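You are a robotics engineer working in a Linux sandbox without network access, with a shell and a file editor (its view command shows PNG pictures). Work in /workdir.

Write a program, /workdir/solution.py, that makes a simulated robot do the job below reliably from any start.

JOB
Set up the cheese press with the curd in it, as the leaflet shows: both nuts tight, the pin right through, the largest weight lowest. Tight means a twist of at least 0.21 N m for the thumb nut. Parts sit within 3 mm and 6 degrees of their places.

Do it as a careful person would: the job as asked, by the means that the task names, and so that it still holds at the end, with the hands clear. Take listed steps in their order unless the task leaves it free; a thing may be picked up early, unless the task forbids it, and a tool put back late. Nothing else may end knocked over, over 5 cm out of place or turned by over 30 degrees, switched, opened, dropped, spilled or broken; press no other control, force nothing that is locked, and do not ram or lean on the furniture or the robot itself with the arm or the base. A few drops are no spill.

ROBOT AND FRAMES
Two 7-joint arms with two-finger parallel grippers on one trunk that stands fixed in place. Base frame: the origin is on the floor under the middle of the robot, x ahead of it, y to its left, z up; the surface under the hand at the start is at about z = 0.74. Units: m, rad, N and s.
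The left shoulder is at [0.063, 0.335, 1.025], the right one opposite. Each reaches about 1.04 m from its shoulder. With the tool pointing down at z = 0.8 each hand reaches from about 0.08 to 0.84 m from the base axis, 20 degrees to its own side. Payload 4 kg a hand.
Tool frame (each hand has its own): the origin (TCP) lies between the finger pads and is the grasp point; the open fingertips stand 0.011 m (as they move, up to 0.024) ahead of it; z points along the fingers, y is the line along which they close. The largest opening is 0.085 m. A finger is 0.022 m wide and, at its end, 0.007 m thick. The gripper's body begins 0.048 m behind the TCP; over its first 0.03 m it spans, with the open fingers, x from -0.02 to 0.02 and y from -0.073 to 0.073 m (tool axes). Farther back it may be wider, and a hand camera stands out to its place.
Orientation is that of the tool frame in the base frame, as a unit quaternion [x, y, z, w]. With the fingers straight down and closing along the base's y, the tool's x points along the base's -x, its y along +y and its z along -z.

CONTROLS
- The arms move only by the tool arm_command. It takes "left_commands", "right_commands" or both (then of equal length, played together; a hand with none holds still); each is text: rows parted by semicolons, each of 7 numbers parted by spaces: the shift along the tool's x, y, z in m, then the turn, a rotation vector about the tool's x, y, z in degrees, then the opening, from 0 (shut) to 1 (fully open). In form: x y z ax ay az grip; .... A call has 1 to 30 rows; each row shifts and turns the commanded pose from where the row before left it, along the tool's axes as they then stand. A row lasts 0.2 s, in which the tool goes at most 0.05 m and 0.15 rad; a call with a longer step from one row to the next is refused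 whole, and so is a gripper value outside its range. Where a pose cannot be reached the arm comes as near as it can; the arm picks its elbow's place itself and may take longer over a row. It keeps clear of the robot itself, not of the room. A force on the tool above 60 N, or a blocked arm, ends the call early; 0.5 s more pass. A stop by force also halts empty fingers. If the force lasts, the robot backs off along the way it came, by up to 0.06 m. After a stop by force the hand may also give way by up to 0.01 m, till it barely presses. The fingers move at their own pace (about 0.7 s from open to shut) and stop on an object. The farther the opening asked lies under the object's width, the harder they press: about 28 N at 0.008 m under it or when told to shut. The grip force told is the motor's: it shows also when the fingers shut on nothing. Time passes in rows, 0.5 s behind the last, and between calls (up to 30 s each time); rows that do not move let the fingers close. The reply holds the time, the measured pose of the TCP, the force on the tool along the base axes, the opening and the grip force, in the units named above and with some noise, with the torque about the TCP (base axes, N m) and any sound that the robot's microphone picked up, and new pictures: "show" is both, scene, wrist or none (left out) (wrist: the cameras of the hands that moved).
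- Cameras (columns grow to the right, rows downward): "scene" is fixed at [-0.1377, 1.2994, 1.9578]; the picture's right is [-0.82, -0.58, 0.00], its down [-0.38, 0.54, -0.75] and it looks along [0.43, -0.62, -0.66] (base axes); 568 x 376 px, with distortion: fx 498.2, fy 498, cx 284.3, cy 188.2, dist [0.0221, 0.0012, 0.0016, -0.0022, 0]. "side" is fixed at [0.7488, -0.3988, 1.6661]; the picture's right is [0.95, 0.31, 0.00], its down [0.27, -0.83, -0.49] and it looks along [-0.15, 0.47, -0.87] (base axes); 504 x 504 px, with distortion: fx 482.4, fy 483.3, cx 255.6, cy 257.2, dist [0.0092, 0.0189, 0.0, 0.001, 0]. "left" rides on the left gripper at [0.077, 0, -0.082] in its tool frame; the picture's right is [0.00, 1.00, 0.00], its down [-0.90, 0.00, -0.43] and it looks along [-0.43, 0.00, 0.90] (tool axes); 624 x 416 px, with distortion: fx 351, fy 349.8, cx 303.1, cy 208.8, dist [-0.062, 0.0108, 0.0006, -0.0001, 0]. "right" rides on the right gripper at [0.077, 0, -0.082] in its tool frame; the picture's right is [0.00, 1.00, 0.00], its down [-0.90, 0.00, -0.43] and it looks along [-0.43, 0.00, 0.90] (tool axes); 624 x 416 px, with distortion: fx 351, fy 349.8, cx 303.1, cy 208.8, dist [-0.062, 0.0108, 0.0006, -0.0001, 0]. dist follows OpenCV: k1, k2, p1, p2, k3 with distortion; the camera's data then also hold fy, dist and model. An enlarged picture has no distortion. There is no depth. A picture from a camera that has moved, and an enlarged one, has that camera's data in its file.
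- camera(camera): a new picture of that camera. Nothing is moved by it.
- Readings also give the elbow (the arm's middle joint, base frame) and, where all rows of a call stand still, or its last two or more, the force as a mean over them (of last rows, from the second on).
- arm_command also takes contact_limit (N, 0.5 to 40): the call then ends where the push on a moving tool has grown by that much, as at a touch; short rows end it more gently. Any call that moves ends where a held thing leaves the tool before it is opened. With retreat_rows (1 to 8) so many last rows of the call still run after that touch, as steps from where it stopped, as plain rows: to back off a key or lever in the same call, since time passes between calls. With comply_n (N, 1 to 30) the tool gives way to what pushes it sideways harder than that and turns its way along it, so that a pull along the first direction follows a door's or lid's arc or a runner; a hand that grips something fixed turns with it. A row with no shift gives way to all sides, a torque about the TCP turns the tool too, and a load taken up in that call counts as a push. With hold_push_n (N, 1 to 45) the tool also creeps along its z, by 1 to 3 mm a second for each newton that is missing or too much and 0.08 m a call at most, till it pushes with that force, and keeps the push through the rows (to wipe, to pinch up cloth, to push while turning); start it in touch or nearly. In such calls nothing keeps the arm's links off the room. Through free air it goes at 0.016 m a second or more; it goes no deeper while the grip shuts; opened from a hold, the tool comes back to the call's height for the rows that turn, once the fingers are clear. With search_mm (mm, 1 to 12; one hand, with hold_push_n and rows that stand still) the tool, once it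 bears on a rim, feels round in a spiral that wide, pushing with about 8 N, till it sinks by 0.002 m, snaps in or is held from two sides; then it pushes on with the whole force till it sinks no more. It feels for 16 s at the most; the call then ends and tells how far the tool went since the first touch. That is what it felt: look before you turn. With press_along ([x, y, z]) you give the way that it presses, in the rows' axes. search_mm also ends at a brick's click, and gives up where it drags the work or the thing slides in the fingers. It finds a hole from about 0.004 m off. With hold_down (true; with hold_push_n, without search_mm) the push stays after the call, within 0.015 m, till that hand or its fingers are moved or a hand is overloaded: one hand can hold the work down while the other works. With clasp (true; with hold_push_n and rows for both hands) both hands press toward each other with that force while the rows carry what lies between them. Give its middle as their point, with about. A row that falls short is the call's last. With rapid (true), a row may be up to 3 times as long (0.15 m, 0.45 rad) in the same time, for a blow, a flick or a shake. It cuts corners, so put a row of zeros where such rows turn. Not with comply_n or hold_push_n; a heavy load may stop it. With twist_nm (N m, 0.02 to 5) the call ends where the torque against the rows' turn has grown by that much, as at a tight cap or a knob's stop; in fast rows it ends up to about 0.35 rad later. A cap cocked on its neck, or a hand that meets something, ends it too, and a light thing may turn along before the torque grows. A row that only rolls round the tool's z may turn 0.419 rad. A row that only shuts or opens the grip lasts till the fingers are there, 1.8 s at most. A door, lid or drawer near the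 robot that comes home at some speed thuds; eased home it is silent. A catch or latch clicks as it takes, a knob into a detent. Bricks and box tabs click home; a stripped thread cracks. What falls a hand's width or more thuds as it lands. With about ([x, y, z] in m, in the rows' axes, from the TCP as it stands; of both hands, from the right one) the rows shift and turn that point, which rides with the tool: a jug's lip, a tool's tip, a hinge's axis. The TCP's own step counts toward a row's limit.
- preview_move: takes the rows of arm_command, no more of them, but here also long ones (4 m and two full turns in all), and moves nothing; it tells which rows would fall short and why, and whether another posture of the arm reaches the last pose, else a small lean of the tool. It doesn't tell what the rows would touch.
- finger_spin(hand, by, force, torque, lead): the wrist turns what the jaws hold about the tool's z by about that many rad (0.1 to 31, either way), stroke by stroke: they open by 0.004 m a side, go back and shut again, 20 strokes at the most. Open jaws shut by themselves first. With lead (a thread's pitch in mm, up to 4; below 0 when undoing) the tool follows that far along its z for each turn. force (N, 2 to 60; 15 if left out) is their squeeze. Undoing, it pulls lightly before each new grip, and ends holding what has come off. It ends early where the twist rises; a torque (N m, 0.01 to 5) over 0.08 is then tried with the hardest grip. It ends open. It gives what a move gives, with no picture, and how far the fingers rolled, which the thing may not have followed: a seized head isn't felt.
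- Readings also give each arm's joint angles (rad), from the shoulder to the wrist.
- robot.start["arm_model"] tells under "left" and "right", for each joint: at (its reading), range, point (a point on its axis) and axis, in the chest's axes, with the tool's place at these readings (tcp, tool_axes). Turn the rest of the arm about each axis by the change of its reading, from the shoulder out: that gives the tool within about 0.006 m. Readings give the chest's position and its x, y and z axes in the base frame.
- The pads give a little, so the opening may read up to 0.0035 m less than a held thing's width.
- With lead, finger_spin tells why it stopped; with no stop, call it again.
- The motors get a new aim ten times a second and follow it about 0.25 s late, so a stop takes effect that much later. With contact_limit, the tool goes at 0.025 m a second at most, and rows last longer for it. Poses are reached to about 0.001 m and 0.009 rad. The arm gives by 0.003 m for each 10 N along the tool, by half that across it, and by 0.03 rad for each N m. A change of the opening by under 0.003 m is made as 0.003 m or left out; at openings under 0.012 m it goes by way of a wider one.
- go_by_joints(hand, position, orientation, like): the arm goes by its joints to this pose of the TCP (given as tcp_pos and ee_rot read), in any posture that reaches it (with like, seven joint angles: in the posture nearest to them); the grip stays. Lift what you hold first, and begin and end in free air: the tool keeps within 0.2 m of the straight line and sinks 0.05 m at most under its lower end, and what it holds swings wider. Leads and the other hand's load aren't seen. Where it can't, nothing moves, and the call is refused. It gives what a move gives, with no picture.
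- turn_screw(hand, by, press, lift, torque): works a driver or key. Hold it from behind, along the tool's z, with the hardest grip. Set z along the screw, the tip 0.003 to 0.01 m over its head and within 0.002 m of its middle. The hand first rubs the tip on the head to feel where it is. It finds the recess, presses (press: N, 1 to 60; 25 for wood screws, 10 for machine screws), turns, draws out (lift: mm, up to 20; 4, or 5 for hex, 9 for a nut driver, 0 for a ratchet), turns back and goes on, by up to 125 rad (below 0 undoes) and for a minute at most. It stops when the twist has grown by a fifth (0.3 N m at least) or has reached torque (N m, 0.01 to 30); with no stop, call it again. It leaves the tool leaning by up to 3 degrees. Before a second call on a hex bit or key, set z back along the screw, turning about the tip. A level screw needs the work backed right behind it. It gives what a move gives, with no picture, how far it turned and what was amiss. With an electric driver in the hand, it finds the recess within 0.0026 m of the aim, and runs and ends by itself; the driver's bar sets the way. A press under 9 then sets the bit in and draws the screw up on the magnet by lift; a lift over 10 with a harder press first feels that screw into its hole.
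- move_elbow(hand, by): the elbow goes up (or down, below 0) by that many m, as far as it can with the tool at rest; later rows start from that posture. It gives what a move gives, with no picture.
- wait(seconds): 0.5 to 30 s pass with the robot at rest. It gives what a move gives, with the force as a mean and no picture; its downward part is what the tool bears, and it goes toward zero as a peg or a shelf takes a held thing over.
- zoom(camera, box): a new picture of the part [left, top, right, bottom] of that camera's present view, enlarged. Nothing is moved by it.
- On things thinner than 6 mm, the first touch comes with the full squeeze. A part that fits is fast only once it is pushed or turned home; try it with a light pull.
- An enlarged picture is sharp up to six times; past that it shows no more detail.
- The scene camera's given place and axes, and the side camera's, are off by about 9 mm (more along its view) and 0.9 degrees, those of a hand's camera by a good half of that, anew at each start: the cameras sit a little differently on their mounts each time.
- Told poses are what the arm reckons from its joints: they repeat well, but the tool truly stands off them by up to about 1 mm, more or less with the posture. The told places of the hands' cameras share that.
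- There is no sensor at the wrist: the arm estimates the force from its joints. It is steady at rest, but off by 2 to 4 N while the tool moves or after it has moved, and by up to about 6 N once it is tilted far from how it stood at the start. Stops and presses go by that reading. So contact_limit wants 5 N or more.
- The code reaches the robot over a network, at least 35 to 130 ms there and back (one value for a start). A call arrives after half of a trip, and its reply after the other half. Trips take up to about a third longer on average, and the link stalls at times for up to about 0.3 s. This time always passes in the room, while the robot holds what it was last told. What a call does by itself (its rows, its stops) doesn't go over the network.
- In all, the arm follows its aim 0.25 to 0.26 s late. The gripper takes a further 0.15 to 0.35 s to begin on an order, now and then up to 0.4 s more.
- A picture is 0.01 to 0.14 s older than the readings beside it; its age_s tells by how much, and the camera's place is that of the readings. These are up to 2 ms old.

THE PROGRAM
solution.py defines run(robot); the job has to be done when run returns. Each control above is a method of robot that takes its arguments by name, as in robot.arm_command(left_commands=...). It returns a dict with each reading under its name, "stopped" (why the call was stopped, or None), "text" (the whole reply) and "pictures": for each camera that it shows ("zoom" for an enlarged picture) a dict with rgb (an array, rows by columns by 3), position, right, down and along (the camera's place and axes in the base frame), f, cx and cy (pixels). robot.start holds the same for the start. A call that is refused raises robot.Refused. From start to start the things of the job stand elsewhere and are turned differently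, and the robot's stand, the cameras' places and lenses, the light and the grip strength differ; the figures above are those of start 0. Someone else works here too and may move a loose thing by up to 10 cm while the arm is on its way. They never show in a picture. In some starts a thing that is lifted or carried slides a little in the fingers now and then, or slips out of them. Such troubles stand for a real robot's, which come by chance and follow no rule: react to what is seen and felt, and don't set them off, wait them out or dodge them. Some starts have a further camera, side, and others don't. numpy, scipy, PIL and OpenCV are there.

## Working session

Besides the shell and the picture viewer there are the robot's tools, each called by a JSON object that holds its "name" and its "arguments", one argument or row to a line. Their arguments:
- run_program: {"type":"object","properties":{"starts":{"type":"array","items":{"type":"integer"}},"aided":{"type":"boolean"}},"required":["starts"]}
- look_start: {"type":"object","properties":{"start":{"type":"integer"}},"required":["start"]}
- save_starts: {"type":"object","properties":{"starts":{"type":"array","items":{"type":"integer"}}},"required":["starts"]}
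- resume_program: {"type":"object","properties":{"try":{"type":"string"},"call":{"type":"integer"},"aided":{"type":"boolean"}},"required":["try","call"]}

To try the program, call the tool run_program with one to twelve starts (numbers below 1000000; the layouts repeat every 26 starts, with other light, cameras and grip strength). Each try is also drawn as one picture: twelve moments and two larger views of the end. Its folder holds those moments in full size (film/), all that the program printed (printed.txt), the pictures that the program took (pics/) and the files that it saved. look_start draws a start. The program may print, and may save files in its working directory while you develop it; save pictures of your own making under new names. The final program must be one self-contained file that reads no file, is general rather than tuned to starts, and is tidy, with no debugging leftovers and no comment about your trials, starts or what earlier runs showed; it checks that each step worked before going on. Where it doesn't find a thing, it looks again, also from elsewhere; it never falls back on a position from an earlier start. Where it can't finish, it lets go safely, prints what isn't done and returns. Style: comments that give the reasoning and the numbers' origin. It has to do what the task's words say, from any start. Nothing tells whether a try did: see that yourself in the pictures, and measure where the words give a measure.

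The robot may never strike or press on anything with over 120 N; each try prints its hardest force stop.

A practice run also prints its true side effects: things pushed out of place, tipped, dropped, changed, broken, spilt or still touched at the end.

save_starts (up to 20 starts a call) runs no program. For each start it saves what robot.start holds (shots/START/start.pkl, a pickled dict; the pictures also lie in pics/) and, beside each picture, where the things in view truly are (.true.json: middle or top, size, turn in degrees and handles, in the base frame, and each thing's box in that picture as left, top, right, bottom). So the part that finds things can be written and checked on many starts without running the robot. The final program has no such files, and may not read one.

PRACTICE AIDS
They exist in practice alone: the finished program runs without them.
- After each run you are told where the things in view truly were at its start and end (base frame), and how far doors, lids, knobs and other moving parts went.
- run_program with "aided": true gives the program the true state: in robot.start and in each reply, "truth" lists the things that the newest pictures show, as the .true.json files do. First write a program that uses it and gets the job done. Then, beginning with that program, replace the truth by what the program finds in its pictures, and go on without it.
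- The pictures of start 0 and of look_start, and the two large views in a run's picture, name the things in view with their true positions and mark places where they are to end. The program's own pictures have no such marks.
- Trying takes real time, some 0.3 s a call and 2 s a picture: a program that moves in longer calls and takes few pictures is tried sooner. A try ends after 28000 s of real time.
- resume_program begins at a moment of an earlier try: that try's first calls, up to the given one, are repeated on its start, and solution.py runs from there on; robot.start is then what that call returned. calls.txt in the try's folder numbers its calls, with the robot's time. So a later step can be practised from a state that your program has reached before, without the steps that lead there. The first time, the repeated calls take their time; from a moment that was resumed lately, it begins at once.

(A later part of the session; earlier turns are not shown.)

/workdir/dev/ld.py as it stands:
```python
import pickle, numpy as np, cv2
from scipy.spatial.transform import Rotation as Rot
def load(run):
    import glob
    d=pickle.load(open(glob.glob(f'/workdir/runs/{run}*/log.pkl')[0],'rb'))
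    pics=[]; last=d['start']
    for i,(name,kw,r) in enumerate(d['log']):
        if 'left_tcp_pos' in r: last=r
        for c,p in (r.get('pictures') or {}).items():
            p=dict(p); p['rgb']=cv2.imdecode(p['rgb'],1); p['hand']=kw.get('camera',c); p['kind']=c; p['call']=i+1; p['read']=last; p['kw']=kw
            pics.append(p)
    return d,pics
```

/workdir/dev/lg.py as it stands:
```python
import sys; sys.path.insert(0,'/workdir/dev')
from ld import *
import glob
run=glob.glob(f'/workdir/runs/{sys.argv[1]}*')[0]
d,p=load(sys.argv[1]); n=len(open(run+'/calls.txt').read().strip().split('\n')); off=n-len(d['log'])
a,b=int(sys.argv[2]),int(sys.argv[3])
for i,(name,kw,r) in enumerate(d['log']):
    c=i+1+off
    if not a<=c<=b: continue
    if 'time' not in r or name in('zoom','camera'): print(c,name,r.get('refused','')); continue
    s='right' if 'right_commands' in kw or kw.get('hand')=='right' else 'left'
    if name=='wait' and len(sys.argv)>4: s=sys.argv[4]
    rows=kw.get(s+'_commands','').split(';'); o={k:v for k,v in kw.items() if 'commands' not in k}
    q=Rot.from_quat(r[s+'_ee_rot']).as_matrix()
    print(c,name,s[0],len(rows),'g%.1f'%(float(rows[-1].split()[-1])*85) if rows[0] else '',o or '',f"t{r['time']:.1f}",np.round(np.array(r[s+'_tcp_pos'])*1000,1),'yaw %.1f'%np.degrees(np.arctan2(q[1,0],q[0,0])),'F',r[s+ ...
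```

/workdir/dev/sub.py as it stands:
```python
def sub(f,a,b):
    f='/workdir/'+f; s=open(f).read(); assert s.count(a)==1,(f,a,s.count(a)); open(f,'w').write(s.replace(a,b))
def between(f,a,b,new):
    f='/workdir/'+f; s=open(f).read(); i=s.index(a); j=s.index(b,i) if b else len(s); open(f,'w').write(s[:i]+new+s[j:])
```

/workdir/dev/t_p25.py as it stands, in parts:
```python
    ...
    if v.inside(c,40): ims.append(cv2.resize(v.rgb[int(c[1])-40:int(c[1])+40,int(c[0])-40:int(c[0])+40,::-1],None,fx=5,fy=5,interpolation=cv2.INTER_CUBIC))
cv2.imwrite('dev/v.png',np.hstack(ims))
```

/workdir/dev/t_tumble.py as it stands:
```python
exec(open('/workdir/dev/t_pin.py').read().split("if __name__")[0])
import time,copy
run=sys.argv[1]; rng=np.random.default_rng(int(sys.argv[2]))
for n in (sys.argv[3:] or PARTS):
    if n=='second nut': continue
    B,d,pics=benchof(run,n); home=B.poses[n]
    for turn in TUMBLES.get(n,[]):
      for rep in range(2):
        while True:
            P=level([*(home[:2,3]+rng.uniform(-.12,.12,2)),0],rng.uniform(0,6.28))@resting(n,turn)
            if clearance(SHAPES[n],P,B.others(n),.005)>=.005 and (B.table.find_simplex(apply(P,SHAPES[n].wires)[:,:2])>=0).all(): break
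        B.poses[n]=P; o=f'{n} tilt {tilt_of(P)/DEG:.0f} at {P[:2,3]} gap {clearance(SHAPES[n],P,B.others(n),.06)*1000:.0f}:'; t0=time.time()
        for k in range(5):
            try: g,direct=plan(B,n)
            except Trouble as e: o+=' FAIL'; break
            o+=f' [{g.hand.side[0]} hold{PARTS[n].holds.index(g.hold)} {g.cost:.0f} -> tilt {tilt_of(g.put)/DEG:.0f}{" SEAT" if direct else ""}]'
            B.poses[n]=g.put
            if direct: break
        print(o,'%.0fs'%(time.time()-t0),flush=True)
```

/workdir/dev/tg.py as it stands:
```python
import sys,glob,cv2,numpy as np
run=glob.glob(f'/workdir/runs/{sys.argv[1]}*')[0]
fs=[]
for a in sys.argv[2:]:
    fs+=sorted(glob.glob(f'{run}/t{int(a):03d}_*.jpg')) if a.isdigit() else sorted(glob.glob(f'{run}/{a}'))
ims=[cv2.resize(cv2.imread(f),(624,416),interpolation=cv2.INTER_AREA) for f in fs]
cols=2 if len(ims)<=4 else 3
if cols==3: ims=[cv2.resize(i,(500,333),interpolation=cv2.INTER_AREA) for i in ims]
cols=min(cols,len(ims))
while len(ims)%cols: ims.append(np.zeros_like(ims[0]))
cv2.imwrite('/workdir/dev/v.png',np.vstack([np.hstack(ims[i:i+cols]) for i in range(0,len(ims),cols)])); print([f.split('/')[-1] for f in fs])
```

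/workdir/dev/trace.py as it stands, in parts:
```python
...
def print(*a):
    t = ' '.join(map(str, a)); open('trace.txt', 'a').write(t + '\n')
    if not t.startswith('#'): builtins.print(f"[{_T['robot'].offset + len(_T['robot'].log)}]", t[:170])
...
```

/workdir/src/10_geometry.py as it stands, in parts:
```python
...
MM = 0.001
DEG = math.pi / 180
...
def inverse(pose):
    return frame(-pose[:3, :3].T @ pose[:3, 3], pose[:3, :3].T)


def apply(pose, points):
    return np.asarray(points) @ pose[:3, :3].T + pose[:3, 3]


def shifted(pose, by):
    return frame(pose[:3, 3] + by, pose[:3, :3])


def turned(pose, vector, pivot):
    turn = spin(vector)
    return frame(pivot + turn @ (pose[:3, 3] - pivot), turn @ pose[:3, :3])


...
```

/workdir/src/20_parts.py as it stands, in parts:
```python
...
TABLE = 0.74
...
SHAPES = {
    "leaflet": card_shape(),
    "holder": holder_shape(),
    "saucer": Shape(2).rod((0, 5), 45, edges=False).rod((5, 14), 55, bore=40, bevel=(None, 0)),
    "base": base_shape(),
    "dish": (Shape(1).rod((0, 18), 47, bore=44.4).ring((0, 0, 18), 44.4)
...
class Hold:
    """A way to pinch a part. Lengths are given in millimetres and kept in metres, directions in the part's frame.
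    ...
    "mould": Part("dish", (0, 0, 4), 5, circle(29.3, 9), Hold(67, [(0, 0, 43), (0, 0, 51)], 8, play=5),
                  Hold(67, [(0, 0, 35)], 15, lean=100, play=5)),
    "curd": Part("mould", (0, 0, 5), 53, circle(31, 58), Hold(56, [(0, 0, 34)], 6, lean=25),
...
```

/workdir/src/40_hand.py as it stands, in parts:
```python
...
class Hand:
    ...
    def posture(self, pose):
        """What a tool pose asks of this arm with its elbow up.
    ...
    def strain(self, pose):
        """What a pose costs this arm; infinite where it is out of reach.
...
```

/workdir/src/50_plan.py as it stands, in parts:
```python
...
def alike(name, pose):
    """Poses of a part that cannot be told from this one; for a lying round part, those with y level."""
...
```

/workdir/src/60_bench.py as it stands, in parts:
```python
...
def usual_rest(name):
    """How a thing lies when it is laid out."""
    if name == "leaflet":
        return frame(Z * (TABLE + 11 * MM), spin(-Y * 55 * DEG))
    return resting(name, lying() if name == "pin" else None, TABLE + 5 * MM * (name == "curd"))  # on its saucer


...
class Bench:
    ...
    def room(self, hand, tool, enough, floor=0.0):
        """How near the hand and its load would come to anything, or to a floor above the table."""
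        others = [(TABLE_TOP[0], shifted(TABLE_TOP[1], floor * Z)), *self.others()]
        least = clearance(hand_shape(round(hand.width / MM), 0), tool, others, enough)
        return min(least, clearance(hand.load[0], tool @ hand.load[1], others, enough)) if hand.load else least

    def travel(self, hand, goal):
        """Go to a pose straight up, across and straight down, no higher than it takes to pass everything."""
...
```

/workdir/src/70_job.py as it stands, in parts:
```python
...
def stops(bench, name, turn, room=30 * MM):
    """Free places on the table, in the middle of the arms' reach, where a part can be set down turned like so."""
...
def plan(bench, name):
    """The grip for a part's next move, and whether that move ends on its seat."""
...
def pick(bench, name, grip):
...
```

```bash
cd /workdir; python - <<'P'
exec(open('dev/sub.py').read())
sub('src/20_parts.py','''Hold(67, [(0, 0, 35)], 15, lean=100, play=5))''','''Hold(67, [(0, 0, 35)], 15, lean=100, play=5),
                  Hold(58, [(-27, 0, 29)], 14, lean=20, play=5, sides=(1, -1), line=Z, down=X))''')
P
cat > dev/x_exp.py <<'P'
SAB = {'mould': (1, 60), 'curd': (1, 55), 'follower': (1, 65), 'rail': (0, 60), 'first nut': (1, 65), 'plunger': (1, 50), 'arm': (0, 60), 'middle weight': (1, 60)}
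def experiment(bench, name):
    global advance
    real = advance; done = set(_DONE)
    def sab(bench, n):
        if n in SAB and n not in done:
            done.add(n)
            grip, direct = plan(bench, n); pick(bench, n, grip); h = grip.hand
            best = None
            for stop in list(stops(bench, n, usual_rest(n)[:3, :3], 45 * MM)) or stops(bench, n, usual_rest(n)[:3, :3], 20 * MM):
                for pose in alike(n, stop):
                    for s in (1, -1):
                        T = pose @ inverse(h.load[1]); G = turned(T, T[:3, SAB[n][0]] * s * SAB[n][1] * DEG, apply(pose, SHAPES[n].middle))
                        while bench.room(h, G, 12 * MM) < 12 * MM: G = shifted(G, 4 * MM * Z)
                        c = h.strain(G) + 50 * G[2, 3] + 0.1 * (h.posture(G).roll - h.posture(h.pose).roll) ** 2
                        if best is None or c < best[0]: best = c, G
            bench.travel(h, best[1]); print('SABOTAGE', n, 'low', (apply(h.pose @ h.load[1], SHAPES[n].wires)[:, 2].min() - TABLE).round(3))
            h.grip(h.hold.opening)
        return real(bench, n)
    advance = sab
_DONE = []
P
dev/b; timeout 500 python dev/t_tumble.py 035_start14 2 mould
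```

```text
1889 solution.py
mould tilt 90 at [0.78 0.3 ] gap 23: [l hold2 3 -> tilt 90] [r hold0 14 -> tilt 0] [l hold0 0 -> tilt 0 SEAT] 11s
mould tilt 90 at [0.78 0.23] gap 31: [l hold2 5 -> tilt 90] [r hold0 14 -> tilt 0] [l hold0 0 -> tilt 0 SEAT] 10s
```

{"name": "run_program", "arguments": {
  "starts": [14,4]
}}

```text
start 14: the program ran to its end; ended at 1978 s after 1015 calls; force stops 0; side effects: none; picture: runs/036_start14/film.png
truly, at the start (base frame, m): cheese press base middle [0.636, 0.121, 0.812], turned -94.0 degrees; whey dish middle [0.58, 0.354, 0.749], turned -91.0 degrees; cheese mould middle [0.772, 0.212, 0.769], turned -156.0 degrees; round of curd middle [0.737, 0.379, 0.766], turned -78.0 degrees; wooden follower middle [0.443, 0.38, 0.754], turned 10.0 degrees; head rail middle [0.448, 0.217, 0.772], turned -78.0 degrees; press plunger middle [0.487, -0.147, 0.771], turned -122.0 degrees; press arm middle [0.53, 0.097, 0.769], turned -90.0 degrees; pivot pin middle [0.834, -0.104, 0.747], turned 119.0 degrees; large iron weight middle [0.599, -0.257, 0.746], turned 25.0 degrees; middle iron weight middle [0.554, -0.097, 0.746], turned 102.0 degrees; small iron weight middle [0.487, -0.262, 0.746], turned -122.0 degrees; thumb nut middle [0.539, 0.484, 0.747], turned -105.0 degrees; thumb nut middle [0.442, -0.096, 0.747], turned -18.0 degrees; curd saucer middle [0.737, 0.379, 0.747], turned -78.0 degrees
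truly, at the end (base frame, m): cheese press base middle [0.637, 0.122, 0.812], turned -94.0 degrees; whey dish middle [0.639, 0.141, 0.764], turned -108.0 degrees; cheese mould middle [0.64, 0.141, 0.788], turned 29.0 degrees; round of curd middle [0.64, 0.141, 0.785], turned -76.0 degrees; wooden follower middle [0.64, 0.141, 0.82], turned 3.0 degrees; head rail middle [0.641, 0.169, 0.887], turned -95.0 degrees; press plunger middle [0.639, 0.141, 0.865], turned -105.0 degrees; press arm middle [0.636, 0.121, 0.924], turned -95.0 degrees; pivot pin middle [0.643, 0.258, 0.909], turned -95.0 degrees; large iron weight middle [0.624, -0.01, 0.911], turned 48.0 degrees; middle iron weight middle [0.513, 0.152, 0.746], turned 152.0 degrees; small iron weight middle [0.487, -0.262, 0.746], turned -122.0 degrees; thumb nut middle [0.643, 0.206, 0.876], turned 147.0 degrees; thumb nut middle [0.634, 0.078, 0.876], turned -18.0 degrees; curd saucer middle [0.737, 0.379, 0.747], turned -78.0 degrees; leaflet middle [0.964, 0.161, 0.873], turned -90.0 degrees
[57] SABOTAGE mould low 0.013
[58] the left hand lost what it held; looking again
[125] SABOTAGE curd low 0.013
[126] the left hand lost what it held; looking again
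[176] SABOTAGE follower low 0.014
[177] the left hand lost what it held; looking again
[229] SABOTAGE rail low 0.027
[230] the left hand lost what it held; looking again
[260] the left hand lost what it held; looking again
[323] SABOTAGE first nut low 0.012
[324] the left hand lost what it held; looking again
[522] SABOTAGE plunger low 0.014
[523] the left hand lost what it held; looking again
[574] the left hand lost what it held; looking again
[697] SABOTAGE middle weight low 0.016
[698] the left hand lost what it held; looking again
[745] the large weight is nowhere to be seen; looking again
[789] the large weight is nowhere to be seen; looking again
[833] the large weight is nowhere to be seen; looking again
[877] the large weight is nowhere to be seen; looking again
[921] the large weight is nowhere to be seen; looking again
[965] the large weight is nowhere to be seen; looking again
[1009] the large weight is nowhere to be seen; looking again
[1015] GAVE UP the large weight could not be put in

start 4: the program ran to its end; ended at 1188 s after 531 calls; force stops 0; side effects: none; picture: runs/036_start4/film.png
truly, at the start (base frame, m): cheese press base middle [0.665, 0.115, 0.812], turned -85.0 degrees; whey dish middle [0.513, 0.331, 0.749], turned -16.0 degrees; cheese mould middle [0.497, 0.475, 0.769], turned -62.0 degrees; round of curd middle [0.686, 0.408, 0.766], turned -76.0 degrees; wooden follower middle [0.812, 0.403, 0.754], turned 42.0 degrees; head rail middle [0.414, 0.152, 0.772], turned -91.0 degrees; press plunger middle [0.639, -0.126, 0.771], turned 165.0 degrees; press arm middle [0.526, 0.03, 0.769], turned -97.0 degrees; pivot pin middle [0.708, -0.155, 0.76], turned -102.0 degrees; large iron weight middle [0.666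, -0.268, 0.746], turned -34.0 degrees; middle iron weight middle [0.628, -0.181, 0.746], turned 175.0 degrees; small iron weight middle [0.468, -0.159, 0.746], turned -65.0 degrees; thumb nut middle [0.536, 0.23, 0.747], turned -2.0 degrees; thumb nut middle [0.435, -0.08, 0.747], turned 4.0 degrees; curd saucer middle [0.686, 0.408, 0.747], turned -76.0 degrees; pin holder middle [0.712, -0.131, 0.753], turned -102.0 degrees
truly, at the end (base frame, m): cheese press base middle [0.665, 0.115, 0.812], turned -85.0 degrees; whey dish middle [0.663, 0.135, 0.764], turned -25.0 degrees; cheese mould middle [0.664, 0.135, 0.788], turned -178.0 degrees; round of curd middle [0.665, 0.135, 0.785], turned -96.0 degrees; wooden follower middle [0.663, 0.134, 0.82], turned 17.0 degrees; head rail middle [0.525, 0.104, 0.776], turned -5.0 degrees; press plunger middle [0.639, -0.126, 0.771], turned 165.0 degrees; press arm middle [0.526, 0.03, 0.769], turned -97.0 degrees; pivot pin middle [0.708, -0.155, 0.76], turned -102.0 degrees; large iron weight middle [0.666, -0.268, 0.746], turned -34.0 degrees; middle iron weight middle [0.628, -0.181, 0.746], turned 175.0 degrees; small iron weight middle [0.468, -0.159, 0.746], turned -65.0 degrees; thumb nut middle [0.536, 0.23, 0.747], turned -2.0 degrees; thumb nut middle [0.435, -0.08, 0.747], turned 4.0 degrees; curd saucer middle [0.686, 0.408, 0.747], turned -76.0 degrees; leaflet middle [0.923, 0.055, 0.873], turned -75.0 degrees
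[54] SABOTAGE mould low 0.013
[55] the left hand lost what it held; looking again
[98] the left hand lost what it held; looking again
[150] the left hand did not get through: stopped in row 15 (left hand): the held thing left the tool; the commanded pose is now the measured one; looking again
[207] SABOTAGE follower low 0.015
[208] the left hand lost what it held; looking again
[214] the follower is nowhere to be seen; looking again
[217] the follower is nowhere to be seen; looking again
[271] SABOTAGE rail low 0.034
[272] the left hand lost what it held; looking again
[302] the left hand lost what it held; looking again
[340] neither hand can get at the rail; looking again
[379] the rail is nowhere to be seen; looking again
[416] the rail is nowhere to be seen; looking again
[454] neither hand can get at the rail; looking again
[486] the rail is nowhere to be seen; looking again
[525] neither hand can get at the rail; looking again
[531] GAVE UP the rail could not be put in
```

```bash
cd /workdir; grep -E "^[^#]|survey|plan" runs/036_start14/trace.txt | awk '{n=substr($1,2)+0; if (n>30 || $1!~/^#/) print}' | cut -c1-150 | head -90
```

```text
SABOTAGE mould low 0.013
the left hand lost what it held; looking again
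#73 survey mould: 0.81 1798 [610.0 419.7 774.7] yaw 56 tilt 91
#79 survey mould: 0.77 1816 [609.7 420.1 773.3] yaw 57 tilt 90
#79 survey mould: 0.78 1779 [609.8 420.1 773.5] yaw 56 tilt 91
#79 plan mould: left relay cost 14.3 lean 38 take [423.1 51.6 -80.0] put [446.3 48.4 -82.0]
#93 plan mould: left direct cost 0.5 lean 0 take [466.4 37.8 -61.2] put [615.2 59.9 -59.3]
SABOTAGE curd low 0.013
the left hand lost what it held; looking again
#141 survey curd: 0.74 1209 [555.5 313.2 740.0] yaw 0 tilt 0
#147 survey curd: 0.79 1146 [555.5 313.7 740.0] yaw 0 tilt 0
#147 survey curd: 0.86 1146 [555.5 313.7 740.7] yaw -0 tilt 0
#147 plan curd: left direct cost 0.0 lean 0 take [500.4 41.5 43.0] put [615.6 60.0 45.7]
SABOTAGE follower low 0.014
the left hand lost what it held; looking again
#192 survey follower: 0.76 1556 [520.9 351.7 740.0] yaw 0 tilt 0
#198 survey follower: 0.73 1409 [520.5 351.9 740.0] yaw 0 tilt 0
#198 survey follower: 0.81 1409 [520.5 352.0 741.5] yaw -0 tilt 0
#198 plan follower: left direct cost 0.0 lean 0 take [465.3 36.1 -72.2] put [621.4 64.0 -74.4]
SABOTAGE rail low 0.027
the left hand lost what it held; looking again
#245 survey rail: 0.80 2435 [569.7 297.3 740.0] yaw 25 tilt 0
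#251 survey rail: 0.77 2354 [569.7 297.3 740.0] yaw 25 tilt 0
#251 survey rail: 0.77 2352 [569.8 297.2 740.9] yaw 25 tilt 0
#251 plan rail: left direct cost 1.3 lean 0 take [485.4 37.0 -30.3] put [623.1 67.8 78.7]
the left hand lost what it held; looking again
#275 survey rail: 0.86 1969 [603.1 318.2 757.2] yaw -2 tilt 90
#281 survey rail: 0.79 2064 [602.5 318.8 756.0] yaw -2 tilt 90
#281 survey rail: 0.79 2064 [602.5 318.8 756.0] yaw -2 tilt 90
#281 plan rail: left relay cost 15.3 lean 52 take [492.1 58.6 -58.9] put [460.8 66.3 -122.6]
#295 plan rail: left direct cost 0.5 lean 0 take [462.3 34.1 1.3] put [620.6 67.4 80.0]
SABOTAGE first nut low 0.012
the left hand lost what it held; looking again
#339 survey first nut: 0.67 978 [473.5 145.9 740.0] yaw 0 tilt 0
#345 survey first nut: 0.59 968 [473.4 146.0 740.0] yaw 0 tilt 0
#345 survey first nut: 0.62 966 [473.3 145.9 741.0] yaw -0 tilt 1
#345 plan first nut: left direct cost 0.2 lean 0 take [455.2 33.2 81.0] put [622.4 69.0 81.6]
#437 plan second nut: left direct cost 0.2 lean 0 take [573.5 49.2 41.7] put [652.2 73.9 40.1]
SABOTAGE plunger low 0.014
the left hand lost what it held; looking again
#538 survey plunger: 0.70 882 [464.5 170.2 744.4] yaw -91 tilt 81
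#544 survey plunger: 0.73 877 [464.7 170.8 745.8] yaw -91 tilt 82
#544 survey plunger: 0.74 877 [464.7 170.9 745.7] yaw -91 tilt 82
#544 plan plunger: left direct cost 11.2 lean 52 take [550.8 64.9 47.7] put [414.0 38.6 50.1]
the left hand lost what it held; looking again
#589 survey arm: 0.83 2407 [557.2 281.3 740.0] yaw -99 tilt 0
#595 survey arm: 0.83 2405 [557.6 281.4 740.0] yaw -99 tilt 0
#595 survey arm: 0.84 2404 [557.5 281.7 740.4] yaw -99 tilt 0
#595 plan arm: left direct cost 0.0 lean 0 take [503.3 39.5 -94.5] put [632.1 73.2 -99.1]
#629 survey pin: 0.70 1003 [843.6 -97.3 747.9] yaw -141 tilt 90
#629 survey pin: 0.70 1003 [843.7 -97.2 747.9] yaw -142 tilt 90
#629 plan pin: right relay cost 4.5 lean 23 take [708.9 53.5 -15.0] put [622.4 55.1 -82.3]
#649 survey pin: 0.67 1010 [495.7 149.1 747.9] yaw -49 tilt 90
#649 survey pin: 0.66 1011 [495.7 149.1 748.0] yaw -60 tilt 89
#649 plan pin: left direct cost 0.6 lean 0 take [458.5 33.4 39.5] put [596.3 68.6 -2.8]
#667 plan large weight: right direct cost 0.3 lean 8 take [519.7 37.3 -55.7] put [663.4 75.2 -58.9]
SABOTAGE middle weight low 0.016
the left hand lost what it held; looking again
#714 survey large weight: 0.43 1232 [509.9 152.8 740.0] yaw 0 tilt 0
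#721 survey large weight: 0.23 1394 [516.0 152.0 740.0] yaw 0 tilt 0
#721 survey large weight: 0.28 1365 [512.6 152.2 730.3] yaw 0 tilt 12
#738 survey large weight: 0.39 1383 [514.7 154.5 740.0] yaw 0 tilt 0
#745 survey large weight: 0.20 1401 [517.5 151.8 740.0] yaw 0 tilt 0
#745 survey large weight: 0.32 1321 [511.8 152.3 730.1] yaw -0 tilt 16
the large weight is nowhere to be seen; looking again
#758 survey large weight: 0.46 1234 [509.9 152.7 740.0] yaw 0 tilt 0
#765 survey large weight: 0.22 1394 [517.2 151.7 740.0] yaw 0 tilt 0
#765 survey large weight: 0.28 1304 [511.9 152.0 730.0] yaw 1 tilt 20
#782 survey large weight: 0.45 1384 [514.1 149.9 740.0] yaw 0 tilt 0
#789 survey large weight: 0.19 1396 [517.1 151.4 740.0] yaw 0 tilt 0
#789 survey large weight: 0.27 1296 [511.3 151.3 728.7] yaw -0 tilt 22
the large weight is nowhere to be seen; looking again
#802 survey large weight: 0.43 1247 [509.6 152.9 740.0] yaw 0 tilt 0
#809 survey large weight: 0.24 1395 [517.2 151.3 740.0] yaw 0 tilt 0
#809 survey large weight: 0.30 1357 [512.8 151.9 730.2] yaw -0 tilt 11
#826 survey large weight: 0.38 1693 [512.5 148.9 740.0] yaw 0 tilt 0
#833 survey large weight: 0.21 1411 [516.6 154.3 740.0] yaw 0 tilt 0
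#833 survey large weight: 0.31 1344 [512.7 152.8 730.5] yaw 0 tilt 12
the large weight is nowhere to be seen; looking again
#846 survey large weight: 0.46 1227 [509.6 152.7 740.0] yaw 0 tilt 0
#853 survey large weight: 0.23 1388 [517.2 151.5 740.0] yaw 0 tilt 0
#853 survey large weight: 0.28 1352 [513.0 151.0 728.5] yaw -0 tilt 11
#870 survey large weight: 0.37 1383 [514.7 153.1 740.0] yaw 0 tilt 0
#877 survey large weight: 0.23 1395 [517.1 151.6 740.0] yaw 0 tilt 0
#877 survey large weight: 0.33 1346 [513.6 152.5 732.4] yaw 0 tilt 11
the large weight is nowhere to be seen; looking again
#890 survey large weight: 0.46 1247 [509.8 153.0 740.0] yaw 0 tilt 0
#897 survey large weight: 0.24 1394 [517.3 152.0 740.0] yaw 0 tilt 0
#897 survey large weight: 0.32 1338 [513.0 151.9 730.2] yaw -0 tilt 12
#914 survey large weight: 0.42 1387 [514.6 151.1 740.0] yaw 0 tilt 0
```

```bash
cd /workdir; grep -E "^[^#]|survey|plan|shut" runs/036_start4/trace.txt | awk '{n=substr($1,2)+0; if (n>30 || $1!~/^#/) print}' | cut -c1-150 | head -90
```

```text
#33 shut dish: t 87 off [0.0 -0.0 0.5] [0.0 0.3 0.1] F [-0.1 0.2 0.1] w 3.6 sq 25 
#52 shut mould: t 117 off [-0.0 -0.6 0.0] [-0.2 0.1 -0.3] F [1.4 0.2 0.8] w 66.8 sq 29 
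SABOTAGE mould low 0.013
the left hand lost what it held; looking again
#70 survey mould: 0.75 1949 [449.4 368.8 772.8] yaw -38 tilt 90
#76 survey mould: 0.76 1679 [449.8 368.6 774.6] yaw 141 tilt 90
#76 survey mould: 0.75 1679 [449.9 368.7 774.6] yaw 125 tilt 90
#76 plan mould: left relay cost 15.6 lean 45 take [615.2 90.0 27.3] put [310.1 44.0 69.2]
#83 shut mould: t 168 off [0.6 -0.3 1.2] [-0.2 0.1 -0.0] F [1.1 -1.3 1.3] w 66.8 sq 29 
#89 plan mould: left direct cost 0.5 lean 0 take [447.7 35.6 26.1] put [642.0 64.4 21.9]
#96 shut mould: t 190 off [0.4 -0.3 0.4] [-0.3 -0.2 0.2] F [0.7 0.2 1.9] w 66.8 sq 29 
the left hand lost what it held; looking again
#113 survey mould: 0.73 2383 [534.6 279.6 740.0] yaw 0 tilt 0
#119 survey mould: 0.86 2321 [534.4 278.8 740.0] yaw 0 tilt 0
#119 survey mould: 0.86 2321 [534.5 278.8 740.7] yaw -0 tilt 0
#119 plan mould: left direct cost 0.5 lean 0 take [483.3 39.9 23.8] put [641.9 64.4 21.9]
#126 shut mould: t 237 off [-0.1 0.4 0.1] [-0.2 -0.2 -0.1] F [-0.5 0.3 1.5] w 66.8 sq 29 
#148 shut curd: t 267 off [-0.1 -0.5 1.0] [0.4 -0.1 -0.1] F [0.2 -0.1 1.8] w 50.4 sq 4 
the left hand did not get through: stopped in row 15 (left hand): the held thing left the tool; the commanded pose is now the measured one; looking ag
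#169 survey curd: 0.68 1184 [688.9 420.2 745.0] yaw 0 tilt 0
#175 survey curd: 0.40 1121 [688.8 419.7 745.0] yaw 0 tilt 0
#175 survey curd: 0.90 1092 [689.3 424.4 748.6] yaw -0 tilt 6
#175 plan curd: left direct cost 0.1 lean 0 take [627.7 58.6 20.1] put [642.2 64.5 21.9]
#183 shut curd: t 325 off [-0.1 -0.0 0.8] [-0.4 -0.0 0.1] F [1.1 -0.5 1.3] w 50.0 sq 3 
#205 shut follower: t 354 off [-0.4 0.3 -0.2] [0.4 -0.1 -0.1] F [-0.5 0.6 0.0] w 25.6 sq 29 
SABOTAGE follower low 0.015
the left hand lost what it held; looking again
the follower is nowhere to be seen; looking again
the follower is nowhere to be seen; looking again
#236 survey follower: 0.79 1055 [533.9 300.7 740.0] yaw 0 tilt 0
#243 survey follower: 0.74 1498 [533.5 300.2 740.0] yaw 0 tilt 0
#243 survey follower: 0.78 1496 [533.6 300.3 740.4] yaw -0 tilt 0
#243 plan follower: left direct cost 0.0 lean 0 take [478.6 37.6 116.4] put [648.2 68.5 111.9]
#250 shut follower: t 450 off [-0.0 0.4 -0.2] [-0.1 -0.2 -0.3] F [2.4 -0.8 1.7] w 25.6 sq 28 
#268 shut rail: t 474 off [-0.4 0.2 0.1] [0.2 -0.2 0.1] F [1.5 -1.5 0.6] w 32.0 sq 28 
SABOTAGE rail low 0.034
the left hand lost what it held; looking again
#287 survey rail: 0.82 2475 [455.5 341.2 740.0] yaw 55 tilt 0
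#293 survey rail: 0.81 2512 [455.3 341.2 740.0] yaw 55 tilt 0
#293 survey rail: 0.81 2512 [455.6 341.3 740.5] yaw 55 tilt 0
#293 plan rail: left direct cost 1.3 lean 0 take [372.6 22.8 -59.8] put [639.5 70.4 71.0]
#300 shut rail: t 538 off [-0.4 0.2 -0.3] [-0.1 0.1 0.1] F [0.9 0.4 1.2] w 32.0 sq 29 
the left hand lost what it held; looking again
#317 survey rail: 0.02 1359 [664.2 135.1 855.0] yaw -85 tilt 0
#334 survey rail: 0.86 587 [856.5 -46.3 726.8] yaw -75 tilt 73
#340 survey rail: none
#340 survey rail: 0.89 870 [852.6 -47.0 732.0] yaw -74 tilt 82
neither hand can get at the rail; looking again
#354 survey rail: 0.19 2447 [813.5 22.8 740.0] yaw 105 tilt 0
#372 survey rail: 0.42 893 [941.9 363.4 775.3] yaw -140 tilt 103
#379 survey rail: 0.18 1844 [944.6 337.5 759.9] yaw 105 tilt 83
#379 survey rail: 0.21 1877 [944.7 322.2 792.3] yaw 108 tilt 83
the rail is nowhere to be seen; looking again
#392 survey rail: 0.20 2430 [812.8 26.2 740.0] yaw 105 tilt 0
#410 survey rail: 0.38 1063 [632.1 -657.9 760.0] yaw 0 tilt 0
#416 survey rail: 0.34 2161 [597.2 -713.6 750.0] yaw -90 tilt 89
#416 survey rail: 0.37 2152 [597.1 -713.1 753.4] yaw -90 tilt 89
the rail is nowhere to be seen; looking again
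#430 survey rail: 0.19 2425 [813.2 24.5 740.0] yaw 105 tilt 0
#448 survey rail: 0.86 583 [855.7 -43.3 726.4] yaw -75 tilt 73
#454 survey rail: none
#454 survey rail: 0.88 859 [852.3 -39.0 720.3] yaw -75 tilt 81
neither hand can get at the rail; looking again
#468 survey rail: 0.20 2463 [845.1 -72.0 740.0] yaw -75 tilt 0
#486 survey rail: 0.17 2025 [798.1 88.4 740.0] yaw 105 tilt 0
the rail is nowhere to be seen; looking again
#500 survey rail: 0.20 2464 [842.4 -63.0 740.0] yaw -75 tilt 0
#518 survey rail: 0.35 1644 [795.0 132.9 784.4] yaw -75 tilt 92
#525 survey rail: 0.16 2283 [783.2 160.2 740.0] yaw 105 tilt 0
#525 survey rail: 0.52 1128 [807.3 133.1 742.0] yaw -75 tilt 80
neither hand can get at the rail; looking again
GAVE UP the rail could not be put in
```

```bash
cd /workdir; python dev/lg.py 036_start4 146 156 | cut -c1-260; python dev/lg.py 036_start4 206 222 | cut -c1-300; python dev/lg.py 036_start4 300 304 | cut -c1-260; ls runs/036_start4/film | tail -4
```

```text
146 arm_command l 8 g72.0 {'contact_limit': 7} t263.8 [686.  408.1 792.9] yaw 74.9 F [0.0, -0.5, 0.3] T [0.0, 0.12, -0.11] w72.1 0.0  
147 arm_command l 1 g49.0  t265.0 [686.1 408.  793.8] yaw 75.0 F [-0.2, -0.2, 1.4] T [-0.06, 0.08, -0.11] w50.4 4.3  
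148 wait l 1  {'seconds': 1.5} t267.0 [686.1 408.  793.8] yaw 74.9 F [0.2, -0.1, 1.8] T [-0.06, 0.07, -0.12] w50.4 4.2  
149 arm_command l 5 g49.0  t268.6 [687.1 408.5 818.7] yaw 75.0 F [1.7, -1.0, -3.7] T [0.16, 0.29, -0.1] w50.0 3.2  
150 arm_command l 15 g49.0  t273.6 [493.4 341.  804.5] yaw 104.9 F [0.6, -1.3, 0.2] T [0.41, 0.04, -0.07] w50.0 2.7 stopped in row 15 (left hand): the held thing left the tool; the commanded pose is now the measured one {'stopped in row 15 (left hand)': 'the h
151 arm_command l 15 g49.0  t277.4 [686.1 408.  817.7] yaw 74.9 F [1.0, -0.4, -0.5] T [0.03, 0.23, 0.0] w50.0 2.7  
152 zoom 
153 arm_command l 3 g49.0 {'contact_limit': 7} t278.9 [686.2 408.1 806.8] yaw 74.9 F [1.2, -0.5, -0.9] T [-0.05, 0.25, -0.12] w50.0 2.7  
154 arm_command l 9 g49.0 {'contact_limit': 7} t281.2 [686.9 409.1 794.3] yaw 75.0 F [1.5, 0.8, 2.9] T [0.13, 0.25, -0.11] w50.0 3.5  
155 arm_command l 1 g72.0  t282.4 [685.5 408.3 792. ] yaw 75.0 F [1.8, -0.3, 0.6] T [0.07, 0.25, -0.16] w72.1 0.1  
156 arm_command l 1 g72.0  t283.1 [685.6 408.3 792.3] yaw 75.0 F [1.8, -0.3, 0.6] T [0.05, 0.25, -0.17] w72.1 0.0  
206 arm_command l 5 g14.0  t356.1 [810.  403.2 804.6] yaw -15.2 F [1.0, -0.4, -3.5] T [0.13, 0.19, -0.09] w25.6 29.2  
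207 arm_command l 16 g14.0  t362.0 [479.7 330.8 795.8] yaw -30.9 F [-0.4, -2.5, -2.1] T [0.13, -0.17, 0.14] w25.6 28.2  
208 arm_command l 1 g42.0  t363.1 [479.7 330.6 795.8] yaw -30.9 F [-0.4, -2.5, -1.9] T [0.13, -0.17, 0.13] w42.3 0.1  
209 arm_command l 1 g42.0  t363.9 [479.7 330.5 795.8] yaw -30.9 F [-0.4, -2.5, -1.9] T [0.13, -0.17, 0.13] w42.3 0.1  
210 arm_command l 1 g42.0  t364.6 [479.7 330.6 795.8] yaw -30.9 F [-0.4, -2.5, -1.9] T [0.12, -0.18, 0.13] w42.3 0.1  
211 arm_command l 5 g42.0  t366.2 [479.1 330.4 840.7] yaw -30.9 F [-1.6, -2.1, -4.6] T [0.15, -0.59, -0.04] w42.3 0.0  
212 arm_command l 16 g42.0  t367.2 [482.9 323.8 859.3] yaw -29.2 F [-1.6, -1.9, -1.9] T [0.11, -0.05, 0.03] w42.3 0.0  
213 arm_command l 17 g42.0  t368.0 [483.4 324.2 861.2] yaw -29.2 F [-1.5, -1.5, -1.8] T [0.12, -0.03, -0.04] w42.3 0.1  
214 arm_command l 16 g42.0  t369.6 [484.1 324.7 869.3] yaw -29.9 F [-1.1, -2.2, -2.0] T [0.1, -0.1, 0.16] w42.3 0.0  
215 arm_command l 16 g42.0  t370.6 [485.5 326.7 880. ] yaw -30.2 F [-1.0, -1.4, -3.7] T [0.04, -0.36, -0.05] w42.3 0.0  
216 arm_command l 17 g42.0  t371.6 [486.5 327.5 887.8] yaw -30.9 F [-0.3, -1.9, -4.6] T [0.03, -0.37, 0.02] w42.3 0.0  
217 arm_command l 17 g42.0  t372.5 [488.1 328.5 901.8] yaw -30.5 F [-1.5, -1.3, -3.5] T [0.08, -0.28, 0.1] w42.3 0.1  
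218 arm_command l 16 g42.0  t373.5 [488.4 329.3 910.4] yaw -30.9 F [-0.7, -0.9, -3.5] T [0.03, -0.2, 0.04] w42.3 0.1  
219 arm_command l 17 g42.0  t374.5 [490.2 330.3 916.5] yaw -30.2 F [-1.0, -2.3, -3.5] T [0.12, -0.29, 0.15] w42.3 0.1  
220 arm_command l 17 g42.0  t378.8 [ 562.1  461.2 1097.5] yaw -0.1 F [-0.5, -0.6, -0.1] T [0.08, 0.1, -0.09] w42.3 0.2  
221 camera 
222 arm_command l 7 g42.0  t380.8 [ 695.1  461.9 1079.2] yaw 0.1 F [0.5, 0.6, -1.8] T [0.06, 0.05, -0.19] w42.3 0.1  
300 arm_command l 1 g20.0  t537.5 [427.  300.9 765.6] yaw 55.5 F [0.9, 0.4, 1.2] T [0.01, 0.18, -0.1] w32.0 28.9  
301 arm_command l 5 g20.0  t539.1 [427.1 300.5 790.3] yaw 55.5 F [0.2, -1.3, -3.1] T [0.24, 0.12, -0.04] w32.0 28.9  
302 arm_command l 29 g20.0  t545.8 [ 598.5  107.6 1085.1] yaw -84.5 F [0.9, -0.8, -0.2] T [0.09, 0.13, 0.01] w20.4 0.0 stopped in row 29 (left hand): the held thing left the tool; the commanded pose is now the measured one {'heard': 'thud', 'stopped in row 29 
303 arm_command l 1 g48.0  t547.0 [ 598.5  107.7 1085.1] yaw -84.5 F [0.9, -0.8, -0.2] T [0.09, 0.13, 0.0] w48.4 0.0  
304 arm_command l 1 g48.0  t547.7 [ 598.5  107.7 1085.1] yaw -84.5 F [0.9, -0.9, -0.2] T [0.11, 0.13, 0.01] w48.4 0.1  
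08_587s.png
09_841s.png
10_985s.png
11_1188s.png
```

```bash
cd /workdir; cat dev/ld.py; python - <<'P'
import sys; sys.path.insert(0,'dev')
from ld import *
import cv2
d,pics=load('036_start4')
ps=[p for p in pics if 303<=p['i']+1<=318] if 'i' in pics[0] else None
print(pics[0].keys())
P
```

```text
import pickle, numpy as np, cv2
from scipy.spatial.transform import Rotation as Rot
def load(run):
    import glob
    d=pickle.load(open(glob.glob(f'/workdir/runs/{run}*/log.pkl')[0],'rb'))
    pics=[]; last=d['start']
    for i,(name,kw,r) in enumerate(d['log']):
        if 'left_tcp_pos' in r: last=r
        for c,p in (r.get('pictures') or {}).items():
            p=dict(p); p['rgb']=cv2.imdecode(p['rgb'],1); p['hand']=kw.get('camera',c); p['kind']=c; p['call']=i+1; p['read']=last; p['kw']=kw
            pics.append(p)
    return d,pics
dict_keys(['position', 'right', 'down', 'along', 'f', 'cx', 'cy', 'age_s', 'rgb', 'hand', 'kind', 'call', 'read', 'kw'])
```

```bash
cd /workdir; python - <<'P'
import sys; sys.path.insert(0,'dev')
from ld import *
d,pics=load('036_start4')
for c in (149,150,212,213,214,302): print(c, d['log'][c-1][2]['text'][:420].replace('\n',' | '),'\n')
print(d['log'][211][1])
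ps=[p for p in pics if 303<=p['call']<=318]
ims=[cv2.resize(p['rgb'][:,:,::-1],(500,333)) for p in ps[:6]]
cv2.imwrite('dev/v.png',np.vstack([np.hstack(ims[:3]),np.hstack(ims[3:6])]))
P
```

```text
149 time: 268.6 | left_tcp_pos: [0.6871, 0.4085, 0.8187] | left_ee_rot: [0.793, 0.609, 0.003, -0.002] | left_ft_force: [1.7, -1.0, -3.7] | left_wrist_torque: [0.16, 0.29, -0.1] | left_gripper_width: 0.05 | left_grasp_force: 3.2 | left_joint angles: [0.19, 1.054, 0.766, 1.065, -0.681, 1.251, -0.808] | left_elbow: [0.423, 0.2679, 1.2288] | right_tcp_pos: [0.4403, -0.5401, 1.0572] | right_ee_rot: [0.98, -0.198, 0.0, 0.004] | right_ft_force: [0.5 

150 time: 273.6 | left_tcp_pos: [0.4934, 0.341, 0.8045] | left_ee_rot: [0.542, 0.704, -0.28, 0.363] | left_ft_force: [0.6, -1.3, 0.2] | left_wrist_torque: [0.41, 0.04, -0.07] | left_gripper_width: 0.05 | left_grasp_force: 2.7 | left_joint angles: [-0.318, 0.965, 0.435, 1.862, -1.223, 1.403, -0.239] | left_elbow: [0.388, 0.444, 1.262] | right_tcp_pos: [0.4403, -0.5401, 1.0571] | right_ee_rot: [0.98, -0.198, 0.0, 0.004] | right_ft_force: [0.8,  

212 time: 367.2 | left_tcp_pos: [0.4829, 0.3238, 0.8593] | left_ee_rot: [0.75, -0.196, 0.611, 0.16] | left_ft_force: [-1.6, -1.9, -1.9] | left_wrist_torque: [0.11, -0.05, 0.03] | left_gripper_width: 0.0423 | left_grasp_force: 0.0 | left_joint angles: [-1.527, 1.733, -1.056, 2.527, 0.375, -0.564, 1.613] | left_elbow: [0.069, 0.746, 0.9621] | left hand out of reach, approached as far as the arm can: row 2 (row 2: joint 4 at its end (1 is at 

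213 time: 368.0 | left_tcp_pos: [0.4834, 0.3242, 0.8612] | left_ee_rot: [0.75, -0.195, 0.612, 0.159] | left_ft_force: [-1.5, -1.5, -1.8] | left_wrist_torque: [0.12, -0.03, -0.04] | left_gripper_width: 0.0423 | left_grasp_force: 0.1 | left_joint angles: [-1.559, 1.796, -1.124, 2.527, 0.199, -0.539, 1.796] | left_elbow: [0.0559, 0.7408, 0.9361] | left hand out of reach, approached as far as the arm can: row 1 (row 1: joint 4 at its end (1 i 

214 time: 369.6 | left_tcp_pos: [0.4841, 0.3247, 0.8693] | left_ee_rot: [0.749, -0.199, 0.611, 0.162] | left_ft_force: [-1.1, -2.2, -2.0] | left_wrist_torque: [0.1, -0.1, 0.16] | left_gripper_width: 0.0423 | left_grasp_force: 0.0 | left_joint angles: [-1.609, 1.958, -1.311, 2.529, -0.295, -0.557, 2.293] | left_elbow: [0.0351, 0.721, 0.8719] | left hand out of reach, approached as far as the arm can: row 1 (row 1: joint 4 at its end (1 is  

302 time: 545.8 | left_tcp_pos: [0.5985, 0.1076, 1.0851] | left_ee_rot: [0.74, -0.672, -0.001, -0.003] | left_ft_force: [0.9, -0.8, -0.2] | left_wrist_torque: [0.09, 0.13, 0.01] | left_gripper_width: 0.0204 | left_grasp_force: 0.0 | left_joint angles: [0.173, 0.775, -0.698, 0.698, 0.483, 1.775, 0.869] | left_elbow: [0.3491, 0.2868, 1.328] | right_tcp_pos: [0.4402, -0.54, 1.0534] | right_ee_rot: [0.98, -0.197, 0.003, -0.003] | right_ft_force:  

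{'left_commands': '0.013341 -0.000040 -0.002362 0.000000 0.000000 0.000000 0.494118; 0.016883 0.014241 0.017402 2.209384 -4.968726 -0.542769 0.494118; 0.018164 0.015039 0.015316 2.158115 -4.966677 -0.734085 0.494118; 0.019199 0.015814 0.013114 2.090484 -4.964599 -0.920245 0.494118; 0.019977 0.016566 0.010824 2.006997 -4.962510 -1.099855 0.494118; 0.020488 0.017293 0.008477 1.908281 -4.960423 -1.271567 0.494118; 0.020728 0.017994 0.006103 1.795076 -4.958356 -1.434093 0.494118; 0.020695 0.018667 0.003735 1.668233 -4.956324 -1.586213 0.494118; 0.020391 0.019311 0.001403 1.528701 -4.954341 -1.726788 0.494118; 0.019823 0.019924 -0.000860 1.377528 -4.952423 -1.854761 0.494118; 0.019000 0.020506 -0.003026 1.215847 -4.950585 -1.969174 0.494118; 0.017936 0.021056 -0.005064 1.044873 -4.948839 -2.069168 0.494118; 0.016646 0.021571 -0.006948 0.865886 -4.947199 -2.153992 0.494118; 0.010430 0.021953 0.004048 0.680230 -4.945678 -2.223011 0.494118; 0.000000 -0.000000 0.000000 0.000000 0.000000 0.000000 0.494118; 0.000000 0.000000 0.000000 0.000000 0.000000 0.000000 0.494118'}
```

View /workdir/dev/v.png

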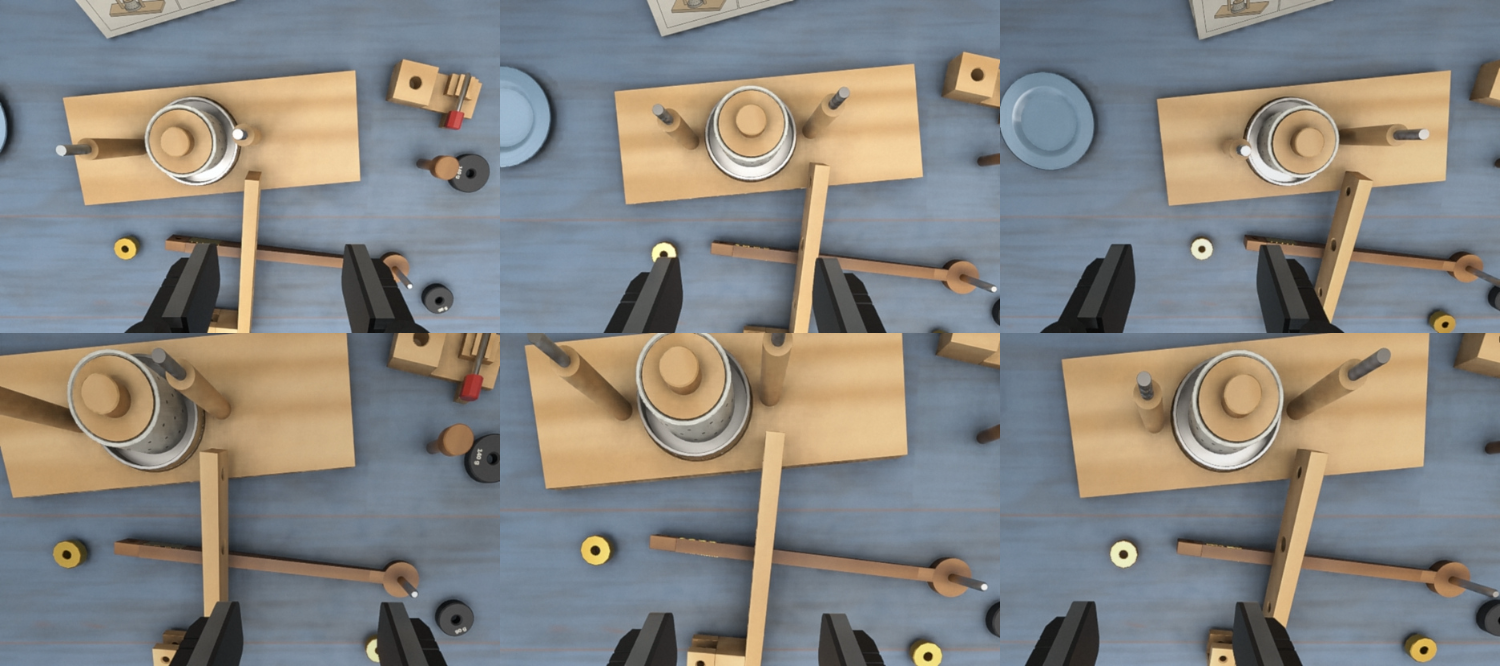

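```bash
cd /workdir; python dev/tg.py 036_start14 '*_79_measure*' '*_8[0-6]_measure*' '*_9[3-9]_measure_mould*' >/dev/null; python - <<'P'
import sys; sys.path.insert(0,'dev')
from ld import *
ims=[]
for run,a,b in (('036_start14',74,85),('036_start4',71,82)):
    d,pics=load(run)
    ps=[p for p in pics if a<=p['call']<=b]; print([p['call'] for p in ps])
    ims+=[p['rgb'][:,:,::-1] for p in (ps[0],ps[2],ps[3])]
ims=[cv2.resize(i,(520,347)) for i in ims]
cv2.imwrite('dev/v.png',np.vstack([np.hstack(ims[:3]),np.hstack(ims[3:6])]))
P
```

```text
[75, 77, 79, 82, 84]
[72, 74, 76, 79, 81]
```

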